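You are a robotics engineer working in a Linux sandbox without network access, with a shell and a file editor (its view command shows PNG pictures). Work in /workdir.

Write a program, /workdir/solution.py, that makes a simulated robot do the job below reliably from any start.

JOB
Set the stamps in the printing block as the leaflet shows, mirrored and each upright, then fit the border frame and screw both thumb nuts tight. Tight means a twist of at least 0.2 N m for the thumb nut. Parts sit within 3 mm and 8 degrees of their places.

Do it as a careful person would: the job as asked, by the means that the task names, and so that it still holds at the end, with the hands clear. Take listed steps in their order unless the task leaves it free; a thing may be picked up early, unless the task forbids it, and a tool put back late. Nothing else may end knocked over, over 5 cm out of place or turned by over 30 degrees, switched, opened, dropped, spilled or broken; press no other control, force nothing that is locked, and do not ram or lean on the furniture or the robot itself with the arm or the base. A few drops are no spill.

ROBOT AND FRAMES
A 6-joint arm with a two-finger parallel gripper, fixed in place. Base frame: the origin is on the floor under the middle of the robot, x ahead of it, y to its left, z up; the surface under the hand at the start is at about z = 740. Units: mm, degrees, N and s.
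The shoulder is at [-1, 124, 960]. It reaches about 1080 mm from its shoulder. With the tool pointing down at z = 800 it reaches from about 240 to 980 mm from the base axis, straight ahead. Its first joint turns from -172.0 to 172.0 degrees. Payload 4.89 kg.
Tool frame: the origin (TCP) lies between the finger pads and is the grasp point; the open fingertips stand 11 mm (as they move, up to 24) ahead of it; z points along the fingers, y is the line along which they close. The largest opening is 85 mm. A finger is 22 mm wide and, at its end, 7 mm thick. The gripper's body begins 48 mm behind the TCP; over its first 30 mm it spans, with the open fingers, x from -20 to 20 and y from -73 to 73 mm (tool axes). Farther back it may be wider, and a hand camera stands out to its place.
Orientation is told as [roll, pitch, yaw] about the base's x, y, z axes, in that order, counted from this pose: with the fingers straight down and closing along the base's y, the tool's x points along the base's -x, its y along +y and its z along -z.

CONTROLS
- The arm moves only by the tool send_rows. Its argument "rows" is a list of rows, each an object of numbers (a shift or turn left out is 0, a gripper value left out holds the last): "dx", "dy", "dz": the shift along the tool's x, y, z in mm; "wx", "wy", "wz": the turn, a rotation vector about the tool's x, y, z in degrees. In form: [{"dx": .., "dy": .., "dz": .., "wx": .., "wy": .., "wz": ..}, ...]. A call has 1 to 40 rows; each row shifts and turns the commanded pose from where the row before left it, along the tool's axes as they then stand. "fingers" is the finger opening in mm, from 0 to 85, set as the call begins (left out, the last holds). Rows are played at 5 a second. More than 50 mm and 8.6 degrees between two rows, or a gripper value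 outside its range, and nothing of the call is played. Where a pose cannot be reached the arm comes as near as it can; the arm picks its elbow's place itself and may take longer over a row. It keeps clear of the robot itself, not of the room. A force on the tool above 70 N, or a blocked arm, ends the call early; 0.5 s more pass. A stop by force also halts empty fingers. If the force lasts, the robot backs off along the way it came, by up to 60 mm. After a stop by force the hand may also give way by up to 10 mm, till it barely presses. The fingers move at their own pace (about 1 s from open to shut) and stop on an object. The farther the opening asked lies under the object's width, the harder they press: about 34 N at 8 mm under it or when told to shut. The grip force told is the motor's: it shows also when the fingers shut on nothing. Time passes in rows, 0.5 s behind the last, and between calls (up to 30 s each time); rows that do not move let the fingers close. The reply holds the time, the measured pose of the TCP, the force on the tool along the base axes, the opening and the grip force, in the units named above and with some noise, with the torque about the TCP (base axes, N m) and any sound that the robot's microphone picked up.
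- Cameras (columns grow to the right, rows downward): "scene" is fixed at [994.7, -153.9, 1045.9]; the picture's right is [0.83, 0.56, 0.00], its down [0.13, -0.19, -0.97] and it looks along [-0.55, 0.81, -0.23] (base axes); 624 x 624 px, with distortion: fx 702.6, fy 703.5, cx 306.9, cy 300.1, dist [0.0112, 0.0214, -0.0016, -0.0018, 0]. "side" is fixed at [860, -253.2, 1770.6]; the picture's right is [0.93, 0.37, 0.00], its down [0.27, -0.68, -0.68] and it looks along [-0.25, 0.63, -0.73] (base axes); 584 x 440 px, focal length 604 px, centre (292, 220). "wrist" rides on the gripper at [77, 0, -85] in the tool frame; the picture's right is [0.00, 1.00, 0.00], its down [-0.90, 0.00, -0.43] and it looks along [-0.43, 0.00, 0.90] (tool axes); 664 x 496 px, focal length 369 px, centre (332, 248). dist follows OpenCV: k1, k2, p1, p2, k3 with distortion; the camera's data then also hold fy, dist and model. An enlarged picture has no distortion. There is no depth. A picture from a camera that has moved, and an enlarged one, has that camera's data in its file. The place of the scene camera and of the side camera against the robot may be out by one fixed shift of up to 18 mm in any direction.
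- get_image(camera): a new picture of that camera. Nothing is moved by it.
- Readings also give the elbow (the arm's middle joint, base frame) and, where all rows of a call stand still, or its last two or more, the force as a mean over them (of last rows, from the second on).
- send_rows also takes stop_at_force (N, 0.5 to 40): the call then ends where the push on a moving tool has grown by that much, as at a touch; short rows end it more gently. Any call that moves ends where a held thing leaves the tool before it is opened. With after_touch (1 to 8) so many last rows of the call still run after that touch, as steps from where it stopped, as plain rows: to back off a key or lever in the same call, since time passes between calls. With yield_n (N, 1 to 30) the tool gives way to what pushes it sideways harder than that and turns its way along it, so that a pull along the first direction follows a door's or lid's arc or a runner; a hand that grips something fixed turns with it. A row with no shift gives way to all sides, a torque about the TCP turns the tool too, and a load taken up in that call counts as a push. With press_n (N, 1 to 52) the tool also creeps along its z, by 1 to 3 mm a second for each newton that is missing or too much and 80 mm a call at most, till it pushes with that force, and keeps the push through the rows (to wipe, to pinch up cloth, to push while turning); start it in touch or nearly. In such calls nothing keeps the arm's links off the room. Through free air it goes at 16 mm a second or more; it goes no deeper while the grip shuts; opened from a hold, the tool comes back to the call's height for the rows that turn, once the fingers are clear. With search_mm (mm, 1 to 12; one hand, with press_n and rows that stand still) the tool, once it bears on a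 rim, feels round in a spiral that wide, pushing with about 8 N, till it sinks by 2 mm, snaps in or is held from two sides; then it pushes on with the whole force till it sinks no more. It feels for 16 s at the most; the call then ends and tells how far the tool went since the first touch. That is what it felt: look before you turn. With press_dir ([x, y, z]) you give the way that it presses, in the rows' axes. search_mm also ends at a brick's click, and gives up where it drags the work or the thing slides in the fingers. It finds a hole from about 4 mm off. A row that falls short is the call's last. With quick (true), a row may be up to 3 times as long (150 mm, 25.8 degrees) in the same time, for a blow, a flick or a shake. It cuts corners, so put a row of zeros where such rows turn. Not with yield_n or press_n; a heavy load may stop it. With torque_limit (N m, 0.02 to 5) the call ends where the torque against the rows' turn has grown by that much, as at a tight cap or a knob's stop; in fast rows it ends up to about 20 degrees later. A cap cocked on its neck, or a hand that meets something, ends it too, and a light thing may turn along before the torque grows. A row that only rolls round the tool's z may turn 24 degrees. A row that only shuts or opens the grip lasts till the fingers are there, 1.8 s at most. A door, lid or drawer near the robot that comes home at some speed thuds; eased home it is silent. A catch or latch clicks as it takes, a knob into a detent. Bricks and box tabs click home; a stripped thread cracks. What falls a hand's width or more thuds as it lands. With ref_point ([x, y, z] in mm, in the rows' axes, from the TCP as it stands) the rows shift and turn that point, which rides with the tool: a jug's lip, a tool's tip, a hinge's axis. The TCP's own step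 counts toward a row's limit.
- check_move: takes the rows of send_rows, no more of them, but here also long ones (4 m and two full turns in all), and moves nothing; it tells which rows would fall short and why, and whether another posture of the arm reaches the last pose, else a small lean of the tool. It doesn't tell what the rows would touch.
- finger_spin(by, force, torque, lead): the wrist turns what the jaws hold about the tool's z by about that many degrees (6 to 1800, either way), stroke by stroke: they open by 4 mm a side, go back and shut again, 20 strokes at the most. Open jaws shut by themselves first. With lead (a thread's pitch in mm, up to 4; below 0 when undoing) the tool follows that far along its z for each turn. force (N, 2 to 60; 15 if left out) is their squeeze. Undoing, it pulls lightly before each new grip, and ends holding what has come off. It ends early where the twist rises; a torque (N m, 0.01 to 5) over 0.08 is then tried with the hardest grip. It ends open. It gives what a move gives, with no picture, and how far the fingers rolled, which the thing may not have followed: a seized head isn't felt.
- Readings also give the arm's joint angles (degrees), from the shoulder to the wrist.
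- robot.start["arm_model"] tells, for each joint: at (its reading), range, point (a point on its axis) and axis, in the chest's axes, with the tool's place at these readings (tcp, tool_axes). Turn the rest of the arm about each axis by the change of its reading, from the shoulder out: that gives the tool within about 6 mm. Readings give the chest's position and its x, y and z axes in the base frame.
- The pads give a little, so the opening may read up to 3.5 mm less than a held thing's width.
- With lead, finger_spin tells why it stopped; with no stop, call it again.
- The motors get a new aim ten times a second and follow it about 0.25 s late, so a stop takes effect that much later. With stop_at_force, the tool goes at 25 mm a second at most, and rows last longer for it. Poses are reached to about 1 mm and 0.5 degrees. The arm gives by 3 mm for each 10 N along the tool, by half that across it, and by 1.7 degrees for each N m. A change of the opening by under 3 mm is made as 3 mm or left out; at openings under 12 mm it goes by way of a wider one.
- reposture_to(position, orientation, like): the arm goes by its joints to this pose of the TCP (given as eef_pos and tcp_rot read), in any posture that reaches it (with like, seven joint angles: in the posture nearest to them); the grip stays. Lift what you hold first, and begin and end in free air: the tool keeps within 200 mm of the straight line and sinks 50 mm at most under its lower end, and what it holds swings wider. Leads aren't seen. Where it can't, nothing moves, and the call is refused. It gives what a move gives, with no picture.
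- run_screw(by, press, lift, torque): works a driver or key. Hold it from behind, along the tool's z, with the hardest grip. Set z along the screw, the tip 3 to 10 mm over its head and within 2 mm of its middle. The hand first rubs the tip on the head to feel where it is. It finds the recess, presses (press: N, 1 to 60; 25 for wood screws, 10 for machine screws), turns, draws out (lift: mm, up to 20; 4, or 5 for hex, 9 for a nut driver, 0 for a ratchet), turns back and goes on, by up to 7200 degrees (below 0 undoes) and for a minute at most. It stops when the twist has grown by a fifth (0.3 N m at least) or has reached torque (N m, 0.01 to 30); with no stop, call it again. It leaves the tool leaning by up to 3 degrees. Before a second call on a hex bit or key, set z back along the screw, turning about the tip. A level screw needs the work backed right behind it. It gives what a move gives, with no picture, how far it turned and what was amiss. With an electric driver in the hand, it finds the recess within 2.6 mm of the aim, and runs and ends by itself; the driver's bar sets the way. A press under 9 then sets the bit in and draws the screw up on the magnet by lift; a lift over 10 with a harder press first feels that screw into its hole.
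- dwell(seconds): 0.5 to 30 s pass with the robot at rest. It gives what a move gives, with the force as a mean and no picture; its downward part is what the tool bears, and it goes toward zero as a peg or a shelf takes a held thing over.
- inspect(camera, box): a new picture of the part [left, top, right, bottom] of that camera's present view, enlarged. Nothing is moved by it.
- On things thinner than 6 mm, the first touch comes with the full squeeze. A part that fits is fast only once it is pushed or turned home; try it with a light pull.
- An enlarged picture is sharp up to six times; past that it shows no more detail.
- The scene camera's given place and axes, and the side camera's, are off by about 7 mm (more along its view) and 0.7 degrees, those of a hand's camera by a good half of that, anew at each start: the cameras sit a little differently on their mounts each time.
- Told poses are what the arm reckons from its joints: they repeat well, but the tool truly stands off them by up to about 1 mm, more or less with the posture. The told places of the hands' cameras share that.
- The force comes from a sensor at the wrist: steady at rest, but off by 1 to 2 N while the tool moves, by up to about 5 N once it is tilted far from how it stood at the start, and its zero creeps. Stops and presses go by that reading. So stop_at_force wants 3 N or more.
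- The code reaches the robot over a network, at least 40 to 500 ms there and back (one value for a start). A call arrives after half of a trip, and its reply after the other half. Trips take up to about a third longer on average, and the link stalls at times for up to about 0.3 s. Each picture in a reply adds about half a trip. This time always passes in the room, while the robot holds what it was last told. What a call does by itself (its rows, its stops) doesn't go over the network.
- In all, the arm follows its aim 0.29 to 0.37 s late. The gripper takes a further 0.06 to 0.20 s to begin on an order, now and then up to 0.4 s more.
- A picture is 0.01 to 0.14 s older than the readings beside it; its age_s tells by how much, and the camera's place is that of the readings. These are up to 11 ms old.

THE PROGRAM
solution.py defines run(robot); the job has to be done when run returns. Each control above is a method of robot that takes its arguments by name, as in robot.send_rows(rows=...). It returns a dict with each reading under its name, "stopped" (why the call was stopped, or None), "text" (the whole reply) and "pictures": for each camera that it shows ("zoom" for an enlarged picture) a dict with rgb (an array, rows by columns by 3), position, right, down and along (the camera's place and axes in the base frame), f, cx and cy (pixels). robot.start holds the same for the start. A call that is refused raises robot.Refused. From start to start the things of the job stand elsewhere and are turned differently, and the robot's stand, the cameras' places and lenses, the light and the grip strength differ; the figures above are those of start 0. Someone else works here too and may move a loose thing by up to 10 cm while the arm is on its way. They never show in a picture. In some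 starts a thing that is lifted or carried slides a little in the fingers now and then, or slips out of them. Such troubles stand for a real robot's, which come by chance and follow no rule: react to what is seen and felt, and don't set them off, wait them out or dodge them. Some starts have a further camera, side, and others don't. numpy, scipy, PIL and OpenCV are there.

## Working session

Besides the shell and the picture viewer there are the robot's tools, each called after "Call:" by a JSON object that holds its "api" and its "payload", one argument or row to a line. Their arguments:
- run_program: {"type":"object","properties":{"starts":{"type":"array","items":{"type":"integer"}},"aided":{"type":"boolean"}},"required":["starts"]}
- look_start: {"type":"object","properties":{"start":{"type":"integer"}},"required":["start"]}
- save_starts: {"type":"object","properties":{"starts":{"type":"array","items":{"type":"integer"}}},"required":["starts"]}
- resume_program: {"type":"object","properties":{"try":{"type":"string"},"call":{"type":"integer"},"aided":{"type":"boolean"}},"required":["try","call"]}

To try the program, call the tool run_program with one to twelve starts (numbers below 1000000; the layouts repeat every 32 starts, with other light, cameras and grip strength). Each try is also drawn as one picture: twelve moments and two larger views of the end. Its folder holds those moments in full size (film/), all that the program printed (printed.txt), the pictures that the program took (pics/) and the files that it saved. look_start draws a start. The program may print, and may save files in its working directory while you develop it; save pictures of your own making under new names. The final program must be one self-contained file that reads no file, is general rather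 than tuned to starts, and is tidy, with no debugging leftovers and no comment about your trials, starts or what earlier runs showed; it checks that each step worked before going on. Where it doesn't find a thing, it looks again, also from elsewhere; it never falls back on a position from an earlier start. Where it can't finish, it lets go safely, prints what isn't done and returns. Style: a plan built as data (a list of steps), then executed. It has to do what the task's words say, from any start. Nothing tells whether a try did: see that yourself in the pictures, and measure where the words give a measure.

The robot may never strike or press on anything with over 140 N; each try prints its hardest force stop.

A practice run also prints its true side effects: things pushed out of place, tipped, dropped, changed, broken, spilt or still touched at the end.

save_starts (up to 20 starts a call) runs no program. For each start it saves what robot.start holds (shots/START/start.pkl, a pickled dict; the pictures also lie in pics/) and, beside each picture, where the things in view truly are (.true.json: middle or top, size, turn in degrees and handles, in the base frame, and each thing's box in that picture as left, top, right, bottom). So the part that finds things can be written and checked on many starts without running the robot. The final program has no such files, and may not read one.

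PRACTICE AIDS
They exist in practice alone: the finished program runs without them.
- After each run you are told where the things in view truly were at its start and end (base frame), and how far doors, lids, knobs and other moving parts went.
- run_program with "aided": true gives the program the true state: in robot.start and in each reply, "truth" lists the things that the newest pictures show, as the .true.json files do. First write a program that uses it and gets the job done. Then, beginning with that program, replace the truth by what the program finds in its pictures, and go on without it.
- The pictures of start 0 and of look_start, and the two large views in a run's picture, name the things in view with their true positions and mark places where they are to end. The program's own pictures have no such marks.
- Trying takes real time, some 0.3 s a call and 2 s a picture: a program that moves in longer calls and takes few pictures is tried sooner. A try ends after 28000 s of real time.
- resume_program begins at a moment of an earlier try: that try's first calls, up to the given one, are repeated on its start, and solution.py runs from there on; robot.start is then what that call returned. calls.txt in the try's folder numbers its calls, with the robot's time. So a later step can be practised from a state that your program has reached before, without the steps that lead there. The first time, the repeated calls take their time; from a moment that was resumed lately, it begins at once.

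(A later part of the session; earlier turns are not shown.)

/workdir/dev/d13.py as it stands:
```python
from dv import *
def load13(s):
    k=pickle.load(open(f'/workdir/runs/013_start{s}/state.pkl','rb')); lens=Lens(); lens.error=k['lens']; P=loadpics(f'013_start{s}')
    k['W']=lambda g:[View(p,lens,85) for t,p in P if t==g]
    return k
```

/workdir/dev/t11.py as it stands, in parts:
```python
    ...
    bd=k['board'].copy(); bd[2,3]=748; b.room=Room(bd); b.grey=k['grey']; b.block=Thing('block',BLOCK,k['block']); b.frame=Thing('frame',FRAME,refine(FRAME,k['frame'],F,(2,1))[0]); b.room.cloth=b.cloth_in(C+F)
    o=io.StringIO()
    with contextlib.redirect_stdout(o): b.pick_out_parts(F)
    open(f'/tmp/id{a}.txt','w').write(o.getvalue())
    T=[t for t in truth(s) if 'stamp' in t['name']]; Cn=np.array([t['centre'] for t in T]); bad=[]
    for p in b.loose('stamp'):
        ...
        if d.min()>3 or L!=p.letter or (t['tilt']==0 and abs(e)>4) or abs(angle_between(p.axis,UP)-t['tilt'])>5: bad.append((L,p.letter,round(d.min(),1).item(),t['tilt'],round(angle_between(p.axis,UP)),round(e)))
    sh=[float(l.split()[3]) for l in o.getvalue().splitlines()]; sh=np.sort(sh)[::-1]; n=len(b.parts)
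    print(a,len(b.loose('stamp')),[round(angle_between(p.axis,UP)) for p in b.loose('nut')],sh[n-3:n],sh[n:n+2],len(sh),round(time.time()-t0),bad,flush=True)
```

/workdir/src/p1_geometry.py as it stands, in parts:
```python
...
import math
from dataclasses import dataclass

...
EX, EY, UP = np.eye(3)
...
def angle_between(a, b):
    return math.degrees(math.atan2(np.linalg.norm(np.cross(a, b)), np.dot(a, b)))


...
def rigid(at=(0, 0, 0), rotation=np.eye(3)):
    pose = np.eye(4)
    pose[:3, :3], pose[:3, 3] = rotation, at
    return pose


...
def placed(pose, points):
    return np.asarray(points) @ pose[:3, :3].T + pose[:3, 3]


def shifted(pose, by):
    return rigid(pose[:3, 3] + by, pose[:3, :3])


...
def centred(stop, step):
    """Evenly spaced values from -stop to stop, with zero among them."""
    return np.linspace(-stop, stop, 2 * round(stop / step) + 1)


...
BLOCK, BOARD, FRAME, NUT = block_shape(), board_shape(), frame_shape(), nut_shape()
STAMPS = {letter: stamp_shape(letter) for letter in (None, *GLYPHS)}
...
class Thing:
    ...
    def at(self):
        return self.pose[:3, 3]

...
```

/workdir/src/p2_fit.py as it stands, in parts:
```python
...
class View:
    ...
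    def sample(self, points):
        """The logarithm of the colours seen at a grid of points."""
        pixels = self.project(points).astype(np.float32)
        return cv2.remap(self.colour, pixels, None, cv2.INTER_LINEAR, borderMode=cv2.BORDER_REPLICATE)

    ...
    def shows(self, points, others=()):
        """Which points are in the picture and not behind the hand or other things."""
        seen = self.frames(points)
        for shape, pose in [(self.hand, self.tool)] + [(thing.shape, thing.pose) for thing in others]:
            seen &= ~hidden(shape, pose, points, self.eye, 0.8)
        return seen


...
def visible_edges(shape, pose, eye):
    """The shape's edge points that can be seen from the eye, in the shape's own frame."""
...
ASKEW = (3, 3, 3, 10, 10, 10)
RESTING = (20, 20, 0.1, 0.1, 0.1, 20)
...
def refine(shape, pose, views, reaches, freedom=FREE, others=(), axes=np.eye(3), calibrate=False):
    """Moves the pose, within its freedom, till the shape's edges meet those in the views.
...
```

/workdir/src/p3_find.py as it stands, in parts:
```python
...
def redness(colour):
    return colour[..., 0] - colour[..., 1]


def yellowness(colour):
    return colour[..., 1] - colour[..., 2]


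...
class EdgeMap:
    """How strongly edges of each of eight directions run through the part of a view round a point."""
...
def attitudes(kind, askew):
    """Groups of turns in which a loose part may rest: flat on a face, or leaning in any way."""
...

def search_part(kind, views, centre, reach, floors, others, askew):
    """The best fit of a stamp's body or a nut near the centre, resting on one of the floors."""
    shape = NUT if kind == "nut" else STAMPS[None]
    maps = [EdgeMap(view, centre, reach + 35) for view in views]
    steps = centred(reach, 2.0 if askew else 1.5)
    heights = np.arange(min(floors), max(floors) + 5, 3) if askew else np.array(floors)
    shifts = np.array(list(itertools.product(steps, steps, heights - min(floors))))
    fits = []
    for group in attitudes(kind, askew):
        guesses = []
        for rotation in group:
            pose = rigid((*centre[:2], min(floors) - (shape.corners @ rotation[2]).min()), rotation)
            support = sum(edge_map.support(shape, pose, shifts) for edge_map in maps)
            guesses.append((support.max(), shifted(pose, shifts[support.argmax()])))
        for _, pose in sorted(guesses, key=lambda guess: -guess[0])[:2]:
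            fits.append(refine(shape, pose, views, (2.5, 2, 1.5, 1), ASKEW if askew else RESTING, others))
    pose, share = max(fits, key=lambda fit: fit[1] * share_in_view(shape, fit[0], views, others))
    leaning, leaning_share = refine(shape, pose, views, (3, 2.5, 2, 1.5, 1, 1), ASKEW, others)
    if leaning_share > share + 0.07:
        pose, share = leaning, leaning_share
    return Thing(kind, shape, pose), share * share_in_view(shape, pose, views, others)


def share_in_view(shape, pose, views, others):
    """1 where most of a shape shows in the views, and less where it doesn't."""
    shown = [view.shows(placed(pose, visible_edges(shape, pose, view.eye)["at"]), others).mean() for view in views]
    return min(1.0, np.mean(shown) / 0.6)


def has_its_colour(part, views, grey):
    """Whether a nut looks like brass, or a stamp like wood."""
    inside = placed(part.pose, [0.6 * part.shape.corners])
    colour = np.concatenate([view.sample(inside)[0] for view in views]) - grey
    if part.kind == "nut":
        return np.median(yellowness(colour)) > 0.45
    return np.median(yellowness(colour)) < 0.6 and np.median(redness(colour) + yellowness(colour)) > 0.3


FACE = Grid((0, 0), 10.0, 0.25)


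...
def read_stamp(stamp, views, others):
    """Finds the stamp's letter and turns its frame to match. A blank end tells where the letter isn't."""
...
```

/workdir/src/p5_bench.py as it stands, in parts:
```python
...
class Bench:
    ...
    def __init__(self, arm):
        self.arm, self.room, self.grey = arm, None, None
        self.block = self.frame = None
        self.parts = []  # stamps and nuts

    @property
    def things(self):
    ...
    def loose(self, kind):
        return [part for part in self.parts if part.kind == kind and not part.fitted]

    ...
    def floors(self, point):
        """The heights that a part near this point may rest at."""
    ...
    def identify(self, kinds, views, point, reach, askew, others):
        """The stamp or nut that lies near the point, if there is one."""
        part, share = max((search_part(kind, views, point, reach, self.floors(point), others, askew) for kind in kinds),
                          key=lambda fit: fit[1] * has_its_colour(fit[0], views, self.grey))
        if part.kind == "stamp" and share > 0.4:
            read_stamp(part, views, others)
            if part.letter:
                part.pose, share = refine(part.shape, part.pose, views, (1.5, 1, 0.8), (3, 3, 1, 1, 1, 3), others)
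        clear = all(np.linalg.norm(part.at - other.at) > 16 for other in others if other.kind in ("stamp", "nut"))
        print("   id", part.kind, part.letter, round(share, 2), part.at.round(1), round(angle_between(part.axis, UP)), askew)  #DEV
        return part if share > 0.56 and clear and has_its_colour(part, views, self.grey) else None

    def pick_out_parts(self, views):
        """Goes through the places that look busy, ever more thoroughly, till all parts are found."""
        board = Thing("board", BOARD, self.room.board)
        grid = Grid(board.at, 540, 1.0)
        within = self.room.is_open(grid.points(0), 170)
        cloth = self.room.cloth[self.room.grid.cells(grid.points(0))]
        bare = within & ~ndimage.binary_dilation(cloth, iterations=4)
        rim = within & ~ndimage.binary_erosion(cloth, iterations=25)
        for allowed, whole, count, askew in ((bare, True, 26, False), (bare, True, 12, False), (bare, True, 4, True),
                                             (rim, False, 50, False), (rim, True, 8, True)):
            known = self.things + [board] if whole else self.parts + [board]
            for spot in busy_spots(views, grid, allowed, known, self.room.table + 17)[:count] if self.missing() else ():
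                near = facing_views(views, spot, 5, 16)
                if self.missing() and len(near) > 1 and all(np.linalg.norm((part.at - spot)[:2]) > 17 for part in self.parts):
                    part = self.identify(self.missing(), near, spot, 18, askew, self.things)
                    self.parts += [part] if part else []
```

```bash
cd /workdir/src; python3 - <<'E'
s=open('p3_find.py').read()
i=s.index("def search_part"); j=s.index("FACE = Grid")
s=s[:i]+'''def search_part(kind, views, centre, reach, floors, others, askew):
    """Fits of a stamp's body or a nut near the centre, one for each way of resting on the floors."""
    shape = NUT if kind == "nut" else STAMPS[None]
    maps = [EdgeMap(view, centre, reach + 35) for view in views]
    steps = centred(reach, 2.0 if askew else 1.5)
    heights = np.arange(min(floors), max(floors) + 5, 3) if askew else floors
    fits = []
    for group, levels in itertools.product(attitudes(kind, askew), [heights] if askew else [[z] for z in heights]):
        shifts, guesses = np.array(list(itertools.product(steps, steps, np.subtract(levels, levels[0])))), []
        for rotation in group:
            pose = rigid((*centre[:2], levels[0] - (shape.corners @ rotation[2]).min()), rotation)
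            support = sum(edge_map.support(shape, pose, shifts) for edge_map in maps)
            guesses.append((support.max(), shifted(pose, shifts[support.argmax()])))
        pose = max(guesses, key=lambda guess: guess[0])[1]
        fits.append(refine(shape, pose, views, (2.5, 2, 1.5, 1), ASKEW if askew else RESTING, others))
    fits.sort(key=lambda fit: -fit[1])
    return [Thing(kind, shape, pose) for pose, share in fits[:3] if share > max(0.3, fits[0][1] - 0.25)]


def settle_fit(part, views, others):
    """Reads a stamp's letter, lets the part lean if that fits far better, and returns how well it fits."""
    def fitted(reaches, freedom):
        trial = replace(part, pose=refine(part.shape, part.pose, views, reaches, freedom, others)[0])
        if part.kind == "stamp":
            read_stamp(trial, views, others)
        trial.pose, share = refine(trial.shape, trial.pose, views, (1.5, 1, 1), freedom, others)
        return trial, share + 0.1 * bool(trial.letter)

    part_flat, share = fitted((1.5,), RESTING)
    part.letter, part.shape, part.pose = part_flat.letter, part_flat.shape, part_flat.pose
    leaning, leaning_share = fitted((3, 2.5, 2, 1.5), ASKEW)
    if leaning_share > share + 0.08:
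        part.letter, part.shape, part.pose, share = leaning.letter, leaning.shape, leaning.pose, leaning_share - 0.08
    shown = [view.shows(placed(part.pose, visible_edges(part.shape, part.pose, view.eye)["at"]), others).mean()
             for view in views]
    return share * min(1.0, np.mean(shown) / 0.6)


def has_its_colour(part, views, grey):
    """Whether a nut looks like brass, or a stamp like wood."""
    inside = placed(part.pose, [np.vstack([0.4 * part.shape.corners, 0.8 * part.shape.corners])])
    colour = np.concatenate([view.sample(inside)[0] for view in views]) - grey
    yellow, warm = np.median(yellowness(colour)), np.percentile(redness(colour) + yellowness(colour), 60)
    part.dbg = round(float(yellow), 2), round(float(warm), 2)  #DEV
    return yellow > 0.45 if part.kind == "nut" else bool(part.letter) or (yellow < 0.6 and warm > 0.3)


'''+s[j:]
open('p3_find.py','w').write(s)
s=open('p1_geometry.py').read()
s=s.replace("import dataclass","import dataclass, replace")
open('p1_geometry.py','w').write(s)
s=open('p5_bench.py').read()
i=s.index("        part, share = max((search_part"); j=s.index("    def pick_out_parts")
s=s[:i]+'''        best, best_share = None, 0.58
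        for kind in kinds:
            for part in search_part(kind, views, point, reach, self.floors(point), others, askew):
                share = settle_fit(part, views, others)
                clear = all(np.linalg.norm(part.at - other.at) > 16 for other in others if other.kind in ("stamp", "nut"))
                ok = has_its_colour(part, views, self.grey); self.log.append((part.kind, part.letter, round(share, 2), part.at.round(1), round(angle_between(part.axis, UP)), askew, part.dbg, ok, clear))  #DEV
                if share > best_share and clear and has_its_colour(part, views, self.grey):
                    best, best_share = part, share
        if best: best.share = best_share  #DEV
        return best

'''+s[j:]
s=s.replace("        self.parts = []  # stamps and nuts\n","        self.parts = []  # stamps and nuts\n        self.log = []  #DEV\n")
open('p5_bench.py','w').write(s)
s=open('../dev/t11.py').read()
i=s.index("    o=io.StringIO()"); j=s.index("    T=[t for")
s=s[:i]+"    b.pick_out_parts(F); open(f'/tmp/id{a}.txt','w').write('\\n'.join(map(str,b.log)))\n"+s[j:]
i=s.index("    sh=[float")
s=s[:i]+'''    fa=[l for l in b.log if min(np.linalg.norm(l[3]-p.at) for p in b.parts)>16]; fa.sort(key=lambda l:-l[2])
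    print(a,len(b.loose('stamp')),[(round(angle_between(p.axis,UP)),round(p.share,2),p.dbg[0]) for p in b.loose('nut')],np.sort([p.share for p in b.loose('stamp')])[:2],[p.dbg for p in b.loose('stamp') if not p.letter],'FA',[(l[0][0],float(l[2]),l[7]) for l in fa[:2]],round(time.time()-t0),[x for x in bad if x[1] or x[3]!=90 or x[2]>3],flush=True)
'''
open('../dev/t11.py','w').write(s)
E
cd ../dev; export OMP_NUM_THREADS=1 OPENBLAS_NUM_THREADS=1; timeout 560 python3 t11.py 4n 9n 1 3 4 7 9 10 > /tmp/a.txt & timeout 560 python3 t11.py 15n 24n 13 19 24 29 31 > /tmp/b.txt; wait; cat /tmp/a.txt /tmp/b.txt
```

```text
4n 14 [] [0.64 0.73] [] FA [('n', 0.55, np.True_), ('n', 0.55, np.True_)] 99 []
9n 14 [(180, 0.68, 0.7), (175, 0.62, 0.68)] [0.59 0.71] [(0.33, 0.55)] FA [('s', 0.32, np.False_)] 53 []
1 14 [(0, 0.7, 0.8), (0, 0.68, 0.73)] [0.66 0.7 ] [(0.29, 0.51), (0.36, 0.58)] FA [('s', 0.35, np.False_), ('s', 0.33, np.False_)] 27 []
3 14 [(0, 0.58, 0.78), (0, 0.64, 0.68)] [0.59 0.71] [(0.29, 0.54)] FA [] 27 []
4 14 [(0, 0.59, 0.78)] [0.7  0.78] [] FA [('n', 0.57, np.True_), ('n', 0.57, np.True_)] 99 []
7 14 [(0, 0.66, 0.78), (0, 0.65, 0.71)] [0.74 0.78] [(0.35, 0.56)] FA [] 27 []
9 14 [(174, 0.61, 0.75), (180, 0.67, 0.73)] [0.63 0.63] [(0.36, 0.6)] FA [('s', 0.36, np.False_), ('s', 0.35, np.False_)] 32 []
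10 14 [(180, 0.65, 0.66), (0, 0.7, 0.75)] [0.74 0.86] [] FA [('s', 0.34, np.False_), ('s', 0.34, np.False_)] 24 []
15n 14 [(0, 0.7, 0.69), (0, 0.69, 0.75)] [0.84 0.92] [] FA [('s', 0.37, np.False_), ('n', 0.32, np.True_)] 32 []
24n 14 [(0, 0.7, 0.7), (0, 0.68, 0.61)] [0.77 0.81] [(0.3, 0.48)] FA [('s', 0.42, np.False_), ('s', 0.42, np.False_)] 57 []
13 14 [(180, 0.64, 0.74), (3, 0.59, 0.71)] [0.67 0.73] [] FA [('n', 0.34, np.False_), ('n', 0.34, np.False_)] 49 []
19 13 [(0, 0.6, 0.58), (0, 0.71, 0.73)] [0.67 0.69] [(0.35, 0.55)] FA [('s', 0.55, np.False_), ('s', 0.55, np.False_)] 117 []
24 14 [(0, 0.73, 0.67), (0, 0.68, 0.72)] [0.77 0.79] [] FA [('s', 0.41, np.False_), ('s', 0.41, np.False_)] 49 []
29 14 [(90, 0.73, 0.8), (0, 0.67, 0.7)] [0.6  0.73] [(0.31, 0.52), (0.38, 0.7)] FA [('s', 0.34, np.False_), ('s', 0.33, np.False_)] 34 [('E', None, 1.7, 0, 0, -90)]
31 14 [(0, 0.63, 0.74), (0, 0.66, 0.77)] [0.66 0.71] [(0.3, 0.5)] FA [('s', 0.46, np.False_), ('s', 0.46, np.False_)] 39 []
```

```bash
cd /workdir && ls src dev runs && wc -l src/* && cat src/p1_geometry.py
```

```text
dev:
acc.pkl
build.py
cal.pkl
cal005.npy
d13.py
dv.py
g.py
geo1.py
geo2.py
lib0.py
lib1.py
mont.py
partsa.pkl
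partsb.pkl
room.pkl
t1.py
t10.py
t11.py
t2.py
t3.py
t4.py
t5.py
t6.py
t7.py
t8.py
t9.py
truth.py
x_collect.py

runs:
002_start1
004_start0
005_start0
006_start0
007_start0
008_start0
009_start0
010_start0
011_start1
011_start10
011_start13
011_start14
011_start19
011_start24
011_start29
011_start3
011_start31
011_start4
011_start7
011_start9
012_start0
013_start15
013_start24
013_start4
013_start9

src:
glyphs.txt
p1_geometry.py
p2_fit.py
p3_find.py
p4_arm.py
p5_bench.py
   34 src/glyphs.txt
  291 src/p1_geometry.py
  138 src/p2_fit.py
  300 src/p3_find.py
  272 src/p4_arm.py
  135 src/p5_bench.py
 1170 total
"""Set the stamps in the printing block, fit the border frame and tighten both thumb nuts.

Units are mm, degrees and N. A pose is a 4 x 4 matrix in the base frame. Everything is found
with the wrist camera, by fitting the known shapes of the parts to the edges in its pictures.
"""
import functools
import itertools
import math
from dataclasses import dataclass, replace

import cv2
import numpy as np
from scipy import ndimage
from scipy.spatial.transform import Rotation

# ---------------------------------------------------------------- the job and its parts

LEAFLET = ("ERA*UOY", "DETIVNI")  # rows seen from above, the block's yellow dot at bottom left
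TIGHT = 0.3  # N m, with a margin over the 0.2 asked

BLOCK_SIZE = (280.0, 120.0, 14.0)
POCKET_PITCH, POCKET_ROW, POCKET_SIDE, POCKET_DEPTH = 21.6, 20.0, 19.5, 8.0
DOT_AT, DOT_RADIUS = (-119.2, -42.0), 8.2
STUD_X, STUD_RADIUS, STUD_HEIGHT = 119.3, 3.0, 12.0
STAMP_SIDE, STAMP_FOOT, STAMP_WOOD, STAMP_PLATE, STAMP_TOP = 18.0, -12.0, 10.9, 12.3, 13.5
NUT_KNURL, NUT_FACE, NUT_COLLAR, NUT_BORE, NUT_FOOT, NUT_TOP = 13.2, 12.5, 8.0, 3.3, -9.2, 10.0
WALL_X, WALL_Y, WALL_THICK, WALL_HEIGHT, FRAME_HEIGHT = 89.0, 50.9, 10.0, 15.3, 16.4
TAB_END, TAB_WIDTH, TAB_THICK, TAB_HOLE = 132.2, 27.6, 3.0, 4.15
BOARD_SIZE = (700.0, 330.0, 8.0)
TABLE_HEIGHT = 740.0

#GLYPHS#

# ---------------------------------------------------------------- geometry

EX, EY, UP = np.eye(3)
POINTING_DOWN = np.diag([-1.0, 1.0, -1.0])


def unit(v):
    v = np.asarray(v, float)
    return v / np.maximum(np.linalg.norm(v, axis=-1, keepdims=True), 1e-12)


def wrap(angle):
    return (angle + 180) % 360 - 180


def bearing(v):
    return math.degrees(math.atan2(v[1], v[0]))


def level(angle):
    """The level unit vector with this bearing."""
    return np.array([math.cos(math.radians(angle)), math.sin(math.radians(angle)), 0.0])


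def angle_between(a, b):
    return math.degrees(math.atan2(np.linalg.norm(np.cross(a, b)), np.dot(a, b)))


def spin(vector):
    """The turn by a rotation vector in degrees."""
    return Rotation.from_rotvec(vector, degrees=True).as_matrix()


def spin_of(rotation):
    return Rotation.from_matrix(rotation).as_rotvec(degrees=True)


def swing(a, b):
    """The shortest turn that takes direction a to direction b."""
    return spin(unit(np.cross(a, b)) * angle_between(a, b))


def rigid(at=(0, 0, 0), rotation=np.eye(3)):
    pose = np.eye(4)
    pose[:3, :3], pose[:3, 3] = rotation, at
    return pose


def inverse(pose):
    return np.linalg.inv(pose)


def placed(pose, points):
    return np.asarray(points) @ pose[:3, :3].T + pose[:3, 3]


def shifted(pose, by):
    return rigid(pose[:3, 3] + by, pose[:3, :3])


def twisted(pose, twist, axes=np.eye(3)):
    """The pose shifted by twist[:3] and turned about its origin by twist[3:]."""
    return rigid(pose[:3, 3] + axes @ twist[:3], spin(axes @ twist[3:]) @ pose[:3, :3])


def apart(a, b):
    """Distance and angle between two poses."""
    return np.linalg.norm(a[:3, 3] - b[:3, 3]), np.linalg.norm(spin_of(a[:3, :3].T @ b[:3, :3]))


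def rectangle(half_x, half_y, x=0.0, y=0.0):
    return np.array([[-1, -1], [1, -1], [1, 1], [-1, 1]]) * [half_x, half_y] + [x, y]


def circle(radius, x=0.0, y=0.0, corners=24):
    angles = np.arange(corners) * 2 * np.pi / corners
    return np.c_[np.cos(angles), np.sin(angles)] * radius * (1 + 3.3 / corners ** 2) + [x, y]


def at_height(outline, z):
    return np.c_[outline, np.full(len(outline), z)]


def centred(stop, step):
    """Evenly spaced values from -stop to stop, with zero among them."""
    return np.linspace(-stop, stop, 2 * round(stop / step) + 1)


# ---------------------------------------------------------------- shapes

ANY, REDDER, YELLOWER, LIGHTER = np.zeros(3), unit([2, -1, -1]), unit([1, 1, -2]), unit([1, 1, 1])
EDGE = np.dtype([("at", float, 3), ("along", float, 3), ("faces", float, (2, 3)),
                 ("round", bool), ("tint", float, 3), ("relief", float)])


def edge(a, b, step, faces=(UP, UP), is_round=False, tint=ANY, relief=0.0, trim=0.0):
    """Points on the edge a-b between two faces; tint is the change of colour towards its right."""
    length = np.linalg.norm(b - a)
    count = max(1, round((length - 2 * trim) / step))
    places = trim + (np.arange(count) + 0.5) / count * (length - 2 * trim)
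    points = np.zeros(count, EDGE)
    points["at"], points["along"] = a + places[:, None] * unit(b - a), unit(b - a)
    points["faces"], points["round"], points["tint"], points["relief"] = faces, is_round, tint, relief
    return points


def marking(outline, z, step, outside=ANY, relief=0.0, trim=0.0):
    """The edge points of a figure on an upward face, its outline running anticlockwise."""
    ring = at_height(outline, z)
    return np.concatenate([edge(a, b, step, tint=outside, relief=relief, trim=trim)
                           for a, b in zip(ring, np.roll(ring, -1, 0))])


class Prism:
    """A convex outline, drawn out along z."""

    def __init__(self, outline, low, high):
        self.low, self.high = at_height(outline, low), at_height(outline, high)
        self.corners = np.vstack([self.low, self.high])
        self.sides = unit(np.cross(np.roll(self.low, -1, 0) - self.low, UP))
        self.normals = np.vstack([self.sides, UP, -UP])
        self.offsets = np.r_[(self.sides * self.low).sum(1), high, -low]

    def edges(self, step, trim=0.0):
        is_round, parts = len(self.sides) > 4, []
        for k, side in enumerate(self.sides):
            following = (k + 1) % len(self.sides)
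            parts.append(edge(self.high[k], self.high[following], step, (side, UP), trim=trim))
            parts.append(edge(self.low[k], self.low[following], step, (side, -UP), trim=trim))
            if np.linalg.norm(self.high[k] - self.low[k]) > 2 * trim + step / 2:
                parts.append(edge(self.low[k], self.high[k], step, (side, self.sides[k - 1]),
                                  is_round, trim=trim))
        return np.concatenate(parts)

    def hides(self, points, eye, grown):
        """Which points lie behind the prism, grown by so much, as seen from the eye."""
        depth = self.offsets + grown - points @ self.normals.T
        rate = (eye - points) @ self.normals.T
        crossing = depth / np.where(abs(rate) < 1e-9, 1e-9, rate)
        enters = np.where(rate <= -1e-9, crossing, 0).max(1)
        leaves = np.where(rate > -1e-9, crossing, 1).min(1)
        return np.maximum(enters, 0) < np.minimum(leaves, 1)


class Shape:
    def __init__(self, solids, edges=()):
        self.solids = solids
        self.edges = np.concatenate(edges) if len(edges) else np.zeros(0, EDGE)
        self.corners = np.vstack([solid.corners for solid in solids])
        self.radius = np.linalg.norm(self.corners, axis=1).max()


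def pocket_centre(row, column):
    return (column - 3) * POCKET_PITCH, POCKET_ROW * (1 - 2 * row)


def block_shape():
    """Origin: the middle of the top face."""
    slab = Prism(rectangle(BLOCK_SIZE[0] / 2, BLOCK_SIZE[1] / 2), -BLOCK_SIZE[2], 0)
    studs = [Prism(circle(STUD_RADIUS, x, corners=8), 0, STUD_HEIGHT) for x in (-STUD_X, STUD_X)]
    rim = slab.edges(8, trim=10)
    pockets = [marking(rectangle(POCKET_SIDE / 2, POCKET_SIDE / 2, *pocket_centre(row, column)),
                       0, 5, LIGHTER, trim=2) for row in range(2) for column in range(7)]
    dot = marking(circle(DOT_RADIUS, *DOT_AT), 0, 3, -YELLOWER)
    return Shape([slab, *studs], [rim[rim["at"][:, 2] == 0], dot, *pockets])


def frame_shape():
    """Origin: the middle of the underside."""
    half, solids, edges = WALL_THICK / 2, [], []
    for sign in (-1, 1):
        solids += [Prism(rectangle(WALL_X + half, half, 0, sign * WALL_Y), 0, WALL_HEIGHT),
                   Prism(rectangle(half, WALL_Y + half, sign * WALL_X, 0), 0, WALL_HEIGHT)]
        tab = rectangle((TAB_END - WALL_X) / 2, TAB_WIDTH / 2, sign * (TAB_END + WALL_X) / 2)
        solids.append(Prism(tab, 0, TAB_THICK))
        edges += [marking(tab, TAB_THICK, 4, trim=3),
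                  marking(circle(TAB_HOLE, sign * STUD_X, corners=12), TAB_THICK, 3)]
        line = rectangle(WALL_X + sign * 2.5, WALL_Y + sign * 2.5)[::sign]
        edges.append(marking(line, FRAME_HEIGHT, 4, -REDDER, FRAME_HEIGHT - WALL_HEIGHT, trim=3))
    return Shape(solids, edges)


def board_shape():
    """Origin: the middle of the top face."""
    outline = rectangle(BOARD_SIZE[0] / 2, BOARD_SIZE[1] / 2)
    return Shape([Prism(outline, -BOARD_SIZE[2], 0)], [marking(outline, 0, 8, REDDER, BOARD_SIZE[2], 10)])


def glyph_outlines(letter):
    return [np.array(ring.split(), float).reshape(-1, 2) / 10 for ring in GLYPHS[letter].split("/")]


def stamp_shape(letter=None):
    """Origin: the middle of the body; z runs towards the letter and y towards the letter's head.

    Without a letter it is a plain box whose ends are alike.
    """
    outline = rectangle(STAMP_SIDE / 2, STAMP_SIDE / 2)
    body = Prism(outline, STAMP_FOOT, -STAMP_FOOT)
    if letter is None:
        return Shape([body], [Prism(outline, STAMP_FOOT + 0.3, -STAMP_FOOT - 0.3).edges(2, trim=1.5)])
    wood = Prism(outline, STAMP_FOOT + 1.2, STAMP_WOOD).edges(2, trim=1.5)
    return Shape([body], [wood[wood["at"][:, 2] < STAMP_WOOD - 0.01], marking(0.967 * outline, STAMP_PLATE, 2, trim=1.5),
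                          *[marking(ring, STAMP_TOP, 1.2, -REDDER, STAMP_TOP - STAMP_PLATE) for ring in glyph_outlines(letter)]])


def nut_shape():
    """Origin: where head and collar meet; z runs towards the head."""
    knurl, collar = Prism(circle(NUT_KNURL), 1, NUT_TOP - 1), Prism(circle(NUT_COLLAR), NUT_FOOT, 0)
    outline = knurl.edges(2.5)
    outline["round"] = True
    upper, lower = [np.concatenate([marking(circle(NUT_FACE), face, 2.5), marking(circle(NUT_BORE, corners=12), mouth, 2, LIGHTER)])
                    for face, mouth in ((NUT_TOP, NUT_TOP), (0, -NUT_FOOT))]
    for field in ("at", "along", "faces"):
        lower[field] *= [1, -1, -1]
    return Shape([knurl, Prism(circle(NUT_FACE), 0, NUT_TOP), collar], [outline, collar.edges(2.5), upper, lower])


def fingertip(opening):
    """How far the fingertips stand ahead of the TCP."""
    return float(np.interp(opening, [0, 18, 30, 50, 85], [24.3, 24.2, 23.5, 20.9, 11.0]))


def hand_shape(opening):
    """The palm and the fingers, in the tool frame."""
    tip, gap = fingertip(opening), opening / 2
    solids = [Prism(rectangle(20, 66), -80, -48)]
    for sign in (-1, 1):
        solids += [Prism(rectangle(11, 3.5, 0, sign * (gap + 3.5)), tip - 38, tip),
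                   Prism(rectangle(11, 7, 0, sign * (gap + 7)), tip - 38, tip - 6),
                   Prism(rectangle(20, 17, 0, sign * (gap + 17)), -48, tip - 38)]
    return Shape(solids)


HAND_BODY = Shape([Prism(rectangle(21, 16, 82.5), -121, -86), Prism(rectangle(12, 20, -46), -125, -85),
                   Prism(rectangle(38, 45), -125, -70), Prism(circle(42, corners=8), -200, -105)])
CAMERA_MOUNT = rigid((77, 0, -85), spin(EY * -25.49) @ spin(UP * 90))
BLOCK, BOARD, FRAME, NUT = block_shape(), board_shape(), frame_shape(), nut_shape()
STAMPS = {letter: stamp_shape(letter) for letter in (None, *GLYPHS)}


@dataclass(eq=False)
class Thing:
    kind: str
    shape: Shape
    pose: np.ndarray
    letter: str = None
    fitted: bool = False

    @property
    def at(self):
        return self.pose[:3, 3]

    @property
    def axis(self):
        return self.pose[:3, 2]
```

```bash
cd /workdir && cat src/p2_fit.py
```

```text
# ---------------------------------------------------------------- fitting shapes to pictures

class Lens:
    """Holds the pose of the true wrist camera in the frame of the told one."""
    error = np.eye(4)


class View:
    """A picture from the wrist camera."""

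    def __init__(self, picture, lens, opening):
        self.told = rigid(picture["position"], np.array([picture[axis] for axis in ("right", "down", "along")]).T)
        self.lens, self.focal = lens, picture["f"]
        self.centre = np.array([picture["cx"], picture["cy"]]) - 0.5
        self.size = np.array(picture["rgb"].shape[1::-1])
        self.colour = cv2.GaussianBlur(np.log(picture["rgb"].astype(np.float32) + 16), (0, 0), 0.8)
        self.tool = self.told @ inverse(CAMERA_MOUNT)
        self.hand = hand_shape(opening)

    @property
    def pose(self):
        return self.told @ self.lens.error

    @property
    def eye(self):
        return self.pose[:3, 3]

    def project(self, points):
        local = placed(inverse(self.pose), points)
        return local[..., :2] / np.maximum(local[..., 2:], 1e-3) * self.focal + self.centre

    def sample(self, points):
        """The logarithm of the colours seen at a grid of points."""
        pixels = self.project(points).astype(np.float32)
        return cv2.remap(self.colour, pixels, None, cv2.INTER_LINEAR, borderMode=cv2.BORDER_REPLICATE)

    def frames(self, points, border=4):
        pixels = self.project(points)
        return ((pixels > border) & (pixels < self.size - 1 - border)).all(-1)

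    def shows(self, points, others=()):
        """Which points are in the picture and not behind the hand or other things."""
        seen = self.frames(points)
        for shape, pose in [(self.hand, self.tool)] + [(thing.shape, thing.pose) for thing in others]:
            seen &= ~hidden(shape, pose, points, self.eye, 0.8)
        return seen


def hidden(shape, pose, points, eye, grown):
    points, eye = placed(inverse(pose), points), placed(inverse(pose), eye)
    return np.any([solid.hides(points, eye, grown) for solid in shape.solids], 0)


def visible_edges(shape, pose, eye):
    """The shape's edge points that can be seen from the eye, in the shape's own frame."""
    local_eye = placed(inverse(pose), eye)
    rays = unit(local_eye - shape.edges["at"])
    facing = np.einsum("nfi,ni->nf", shape.edges["faces"], rays)
    keep = np.where(shape.edges["round"], facing.prod(1) < 0, facing.max(1) > 0.1)
    points = shape.edges[keep].copy()
    flank_seen = (np.cross(points["along"], UP) * rays[keep]).sum(1) > 0
    points["at"] -= np.outer(points["relief"] * flank_seen, UP)
    return points[~hidden(shape, np.eye(4), points["at"], local_eye, -0.3)]


def measure_edges(view, shape, pose, others, reach):
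    """For each edge point: its place, the way across it, and the offset and contrast of the edge seen."""
    points = visible_edges(shape, pose, view.eye)
    points = points[view.shows(placed(pose, points["at"]), others)] if len(points) else points
    at, along = placed(pose, points["at"]), points["along"] @ pose[:3, :3].T
    if not len(at):
        return at, along, np.zeros(0), np.zeros(0)
    across = unit(np.cross(along, view.eye - at))
    pixel = np.linalg.norm(view.eye - at, axis=1).mean() / view.focal
    reach = max(reach, 2.5 * pixel)
    step = max(0.7 * pixel, reach / 30)
    offsets = centred(reach + 2 * step, step)
    step = offsets[1] - offsets[0]
    line = at[:, None] + offsets[:, None] * across[:, None]
    profile = np.mean([view.sample(line + k * max(0.2, pixel) * along[:, None]) for k in (-2, -1, 0, 1, 2)], 0)
    blur = max(1.0, reach / step / 12)
    slope = 3.2 * blur * ndimage.gaussian_filter1d(profile, blur, axis=1, order=1, mode="nearest")
    contrast = np.where(points["tint"].any(1)[:, None], np.einsum("nki,ni->nk", slope, points["tint"]),
                        np.linalg.norm(slope, axis=2))
    before, here, after = contrast[:, :-2], contrast[:, 1:-1], contrast[:, 2:]
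    peaks = np.where((here > before) & (here >= after), np.maximum(here, 0), 0)
    best = (np.sqrt(peaks) * np.exp(-(offsets[1:-1] / reach) ** 2)).argmax(1)
    rows = np.arange(len(at))
    before, here, after = before[rows, best], here[rows, best], after[rows, best]
    fine = np.clip(0.5 * (after - before) / np.maximum(2 * here - before - after, 1e-6), -0.5, 0.5)
    return at, across, offsets[best + 1] + fine * step, peaks[rows, best]


FREE = (20, 20, 20, 20, 20, 20)
ASKEW = (3, 3, 3, 10, 10, 10)
RESTING = (20, 20, 0.1, 0.1, 0.1, 20)
LEVEL = (20, 20, 1e-3, 1e-4, 1e-4, 20)


def refine(shape, pose, views, reaches, freedom=FREE, others=(), axes=np.eye(3), calibrate=False):
    """Moves the pose, within its freedom, till the shape's edges meet those in the views.

    Each view may be a little off by itself. With calibrate, the lens is fitted too.
    Returns the pose and the share of the edge points in view that found their edge.
    """
    lens, start, lens_start = views[0].lens, pose, views[0].lens.error
    play = (0.25, 0.25, 0.25, 0.02, 0.02, 0.02) if len(views) > 1 else (1e-3,) * 6
    spread = np.r_[freedom, (15, 15, 15, 1, 1, 1) if calibrate else (1e-4,) * 6, play * len(views)]
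    x, share = np.zeros(len(spread)), 0.0
    for reach in reaches:
        slopes, offsets, weights = [], [], []
        for k, view in enumerate(views):
            own = slice(12 + 6 * k, 18 + 6 * k)
            at, across, offset, contrast = measure_edges(view, shape, twisted(pose, x[own]), others, reach)
            turning = np.radians(np.cross(at - pose[:3, 3], across))
            slope, camera = np.zeros((len(at), len(x))), view.pose[:3, :3]
            slope[:, :6] = np.c_[across @ axes, turning @ axes]
            slope[:, 6:12] = -np.c_[across @ camera, np.radians(np.cross(at - view.eye, across)) @ camera]
            slope[:, own] = np.c_[across, turning]
            slopes.append(slope)
            offsets.append(offset)
            weights.append(np.clip(contrast / 0.04 - 0.6, 0, 1))
        slope, offset, weight = np.vstack(slopes), np.concatenate(offsets), np.concatenate(weights)
        if weight.sum() < 10:
            return pose, 0.0
        change = np.zeros(len(x))
        for scale in np.geomspace(reach / 2, max(0.15, reach / 6), 6):
            trust = weight / (1 + ((offset - slope @ change) / scale) ** 2) ** 2 / 0.3 ** 2
            change = np.linalg.solve(slope.T @ (trust[:, None] * slope) + np.diag(spread ** -2.0),
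                                     slope.T @ (trust * offset) - x / spread ** 2)
        x += change
        pose = twisted(start, x[:6], axes)
        if calibrate:
            lens.error = twisted(lens_start, x[6:12], lens_start[:3, :3])
        share = float(np.mean(weight * np.exp(-((offset - slope @ change) / max(0.5, reach / 2)) ** 2)))
    return pose, share
```

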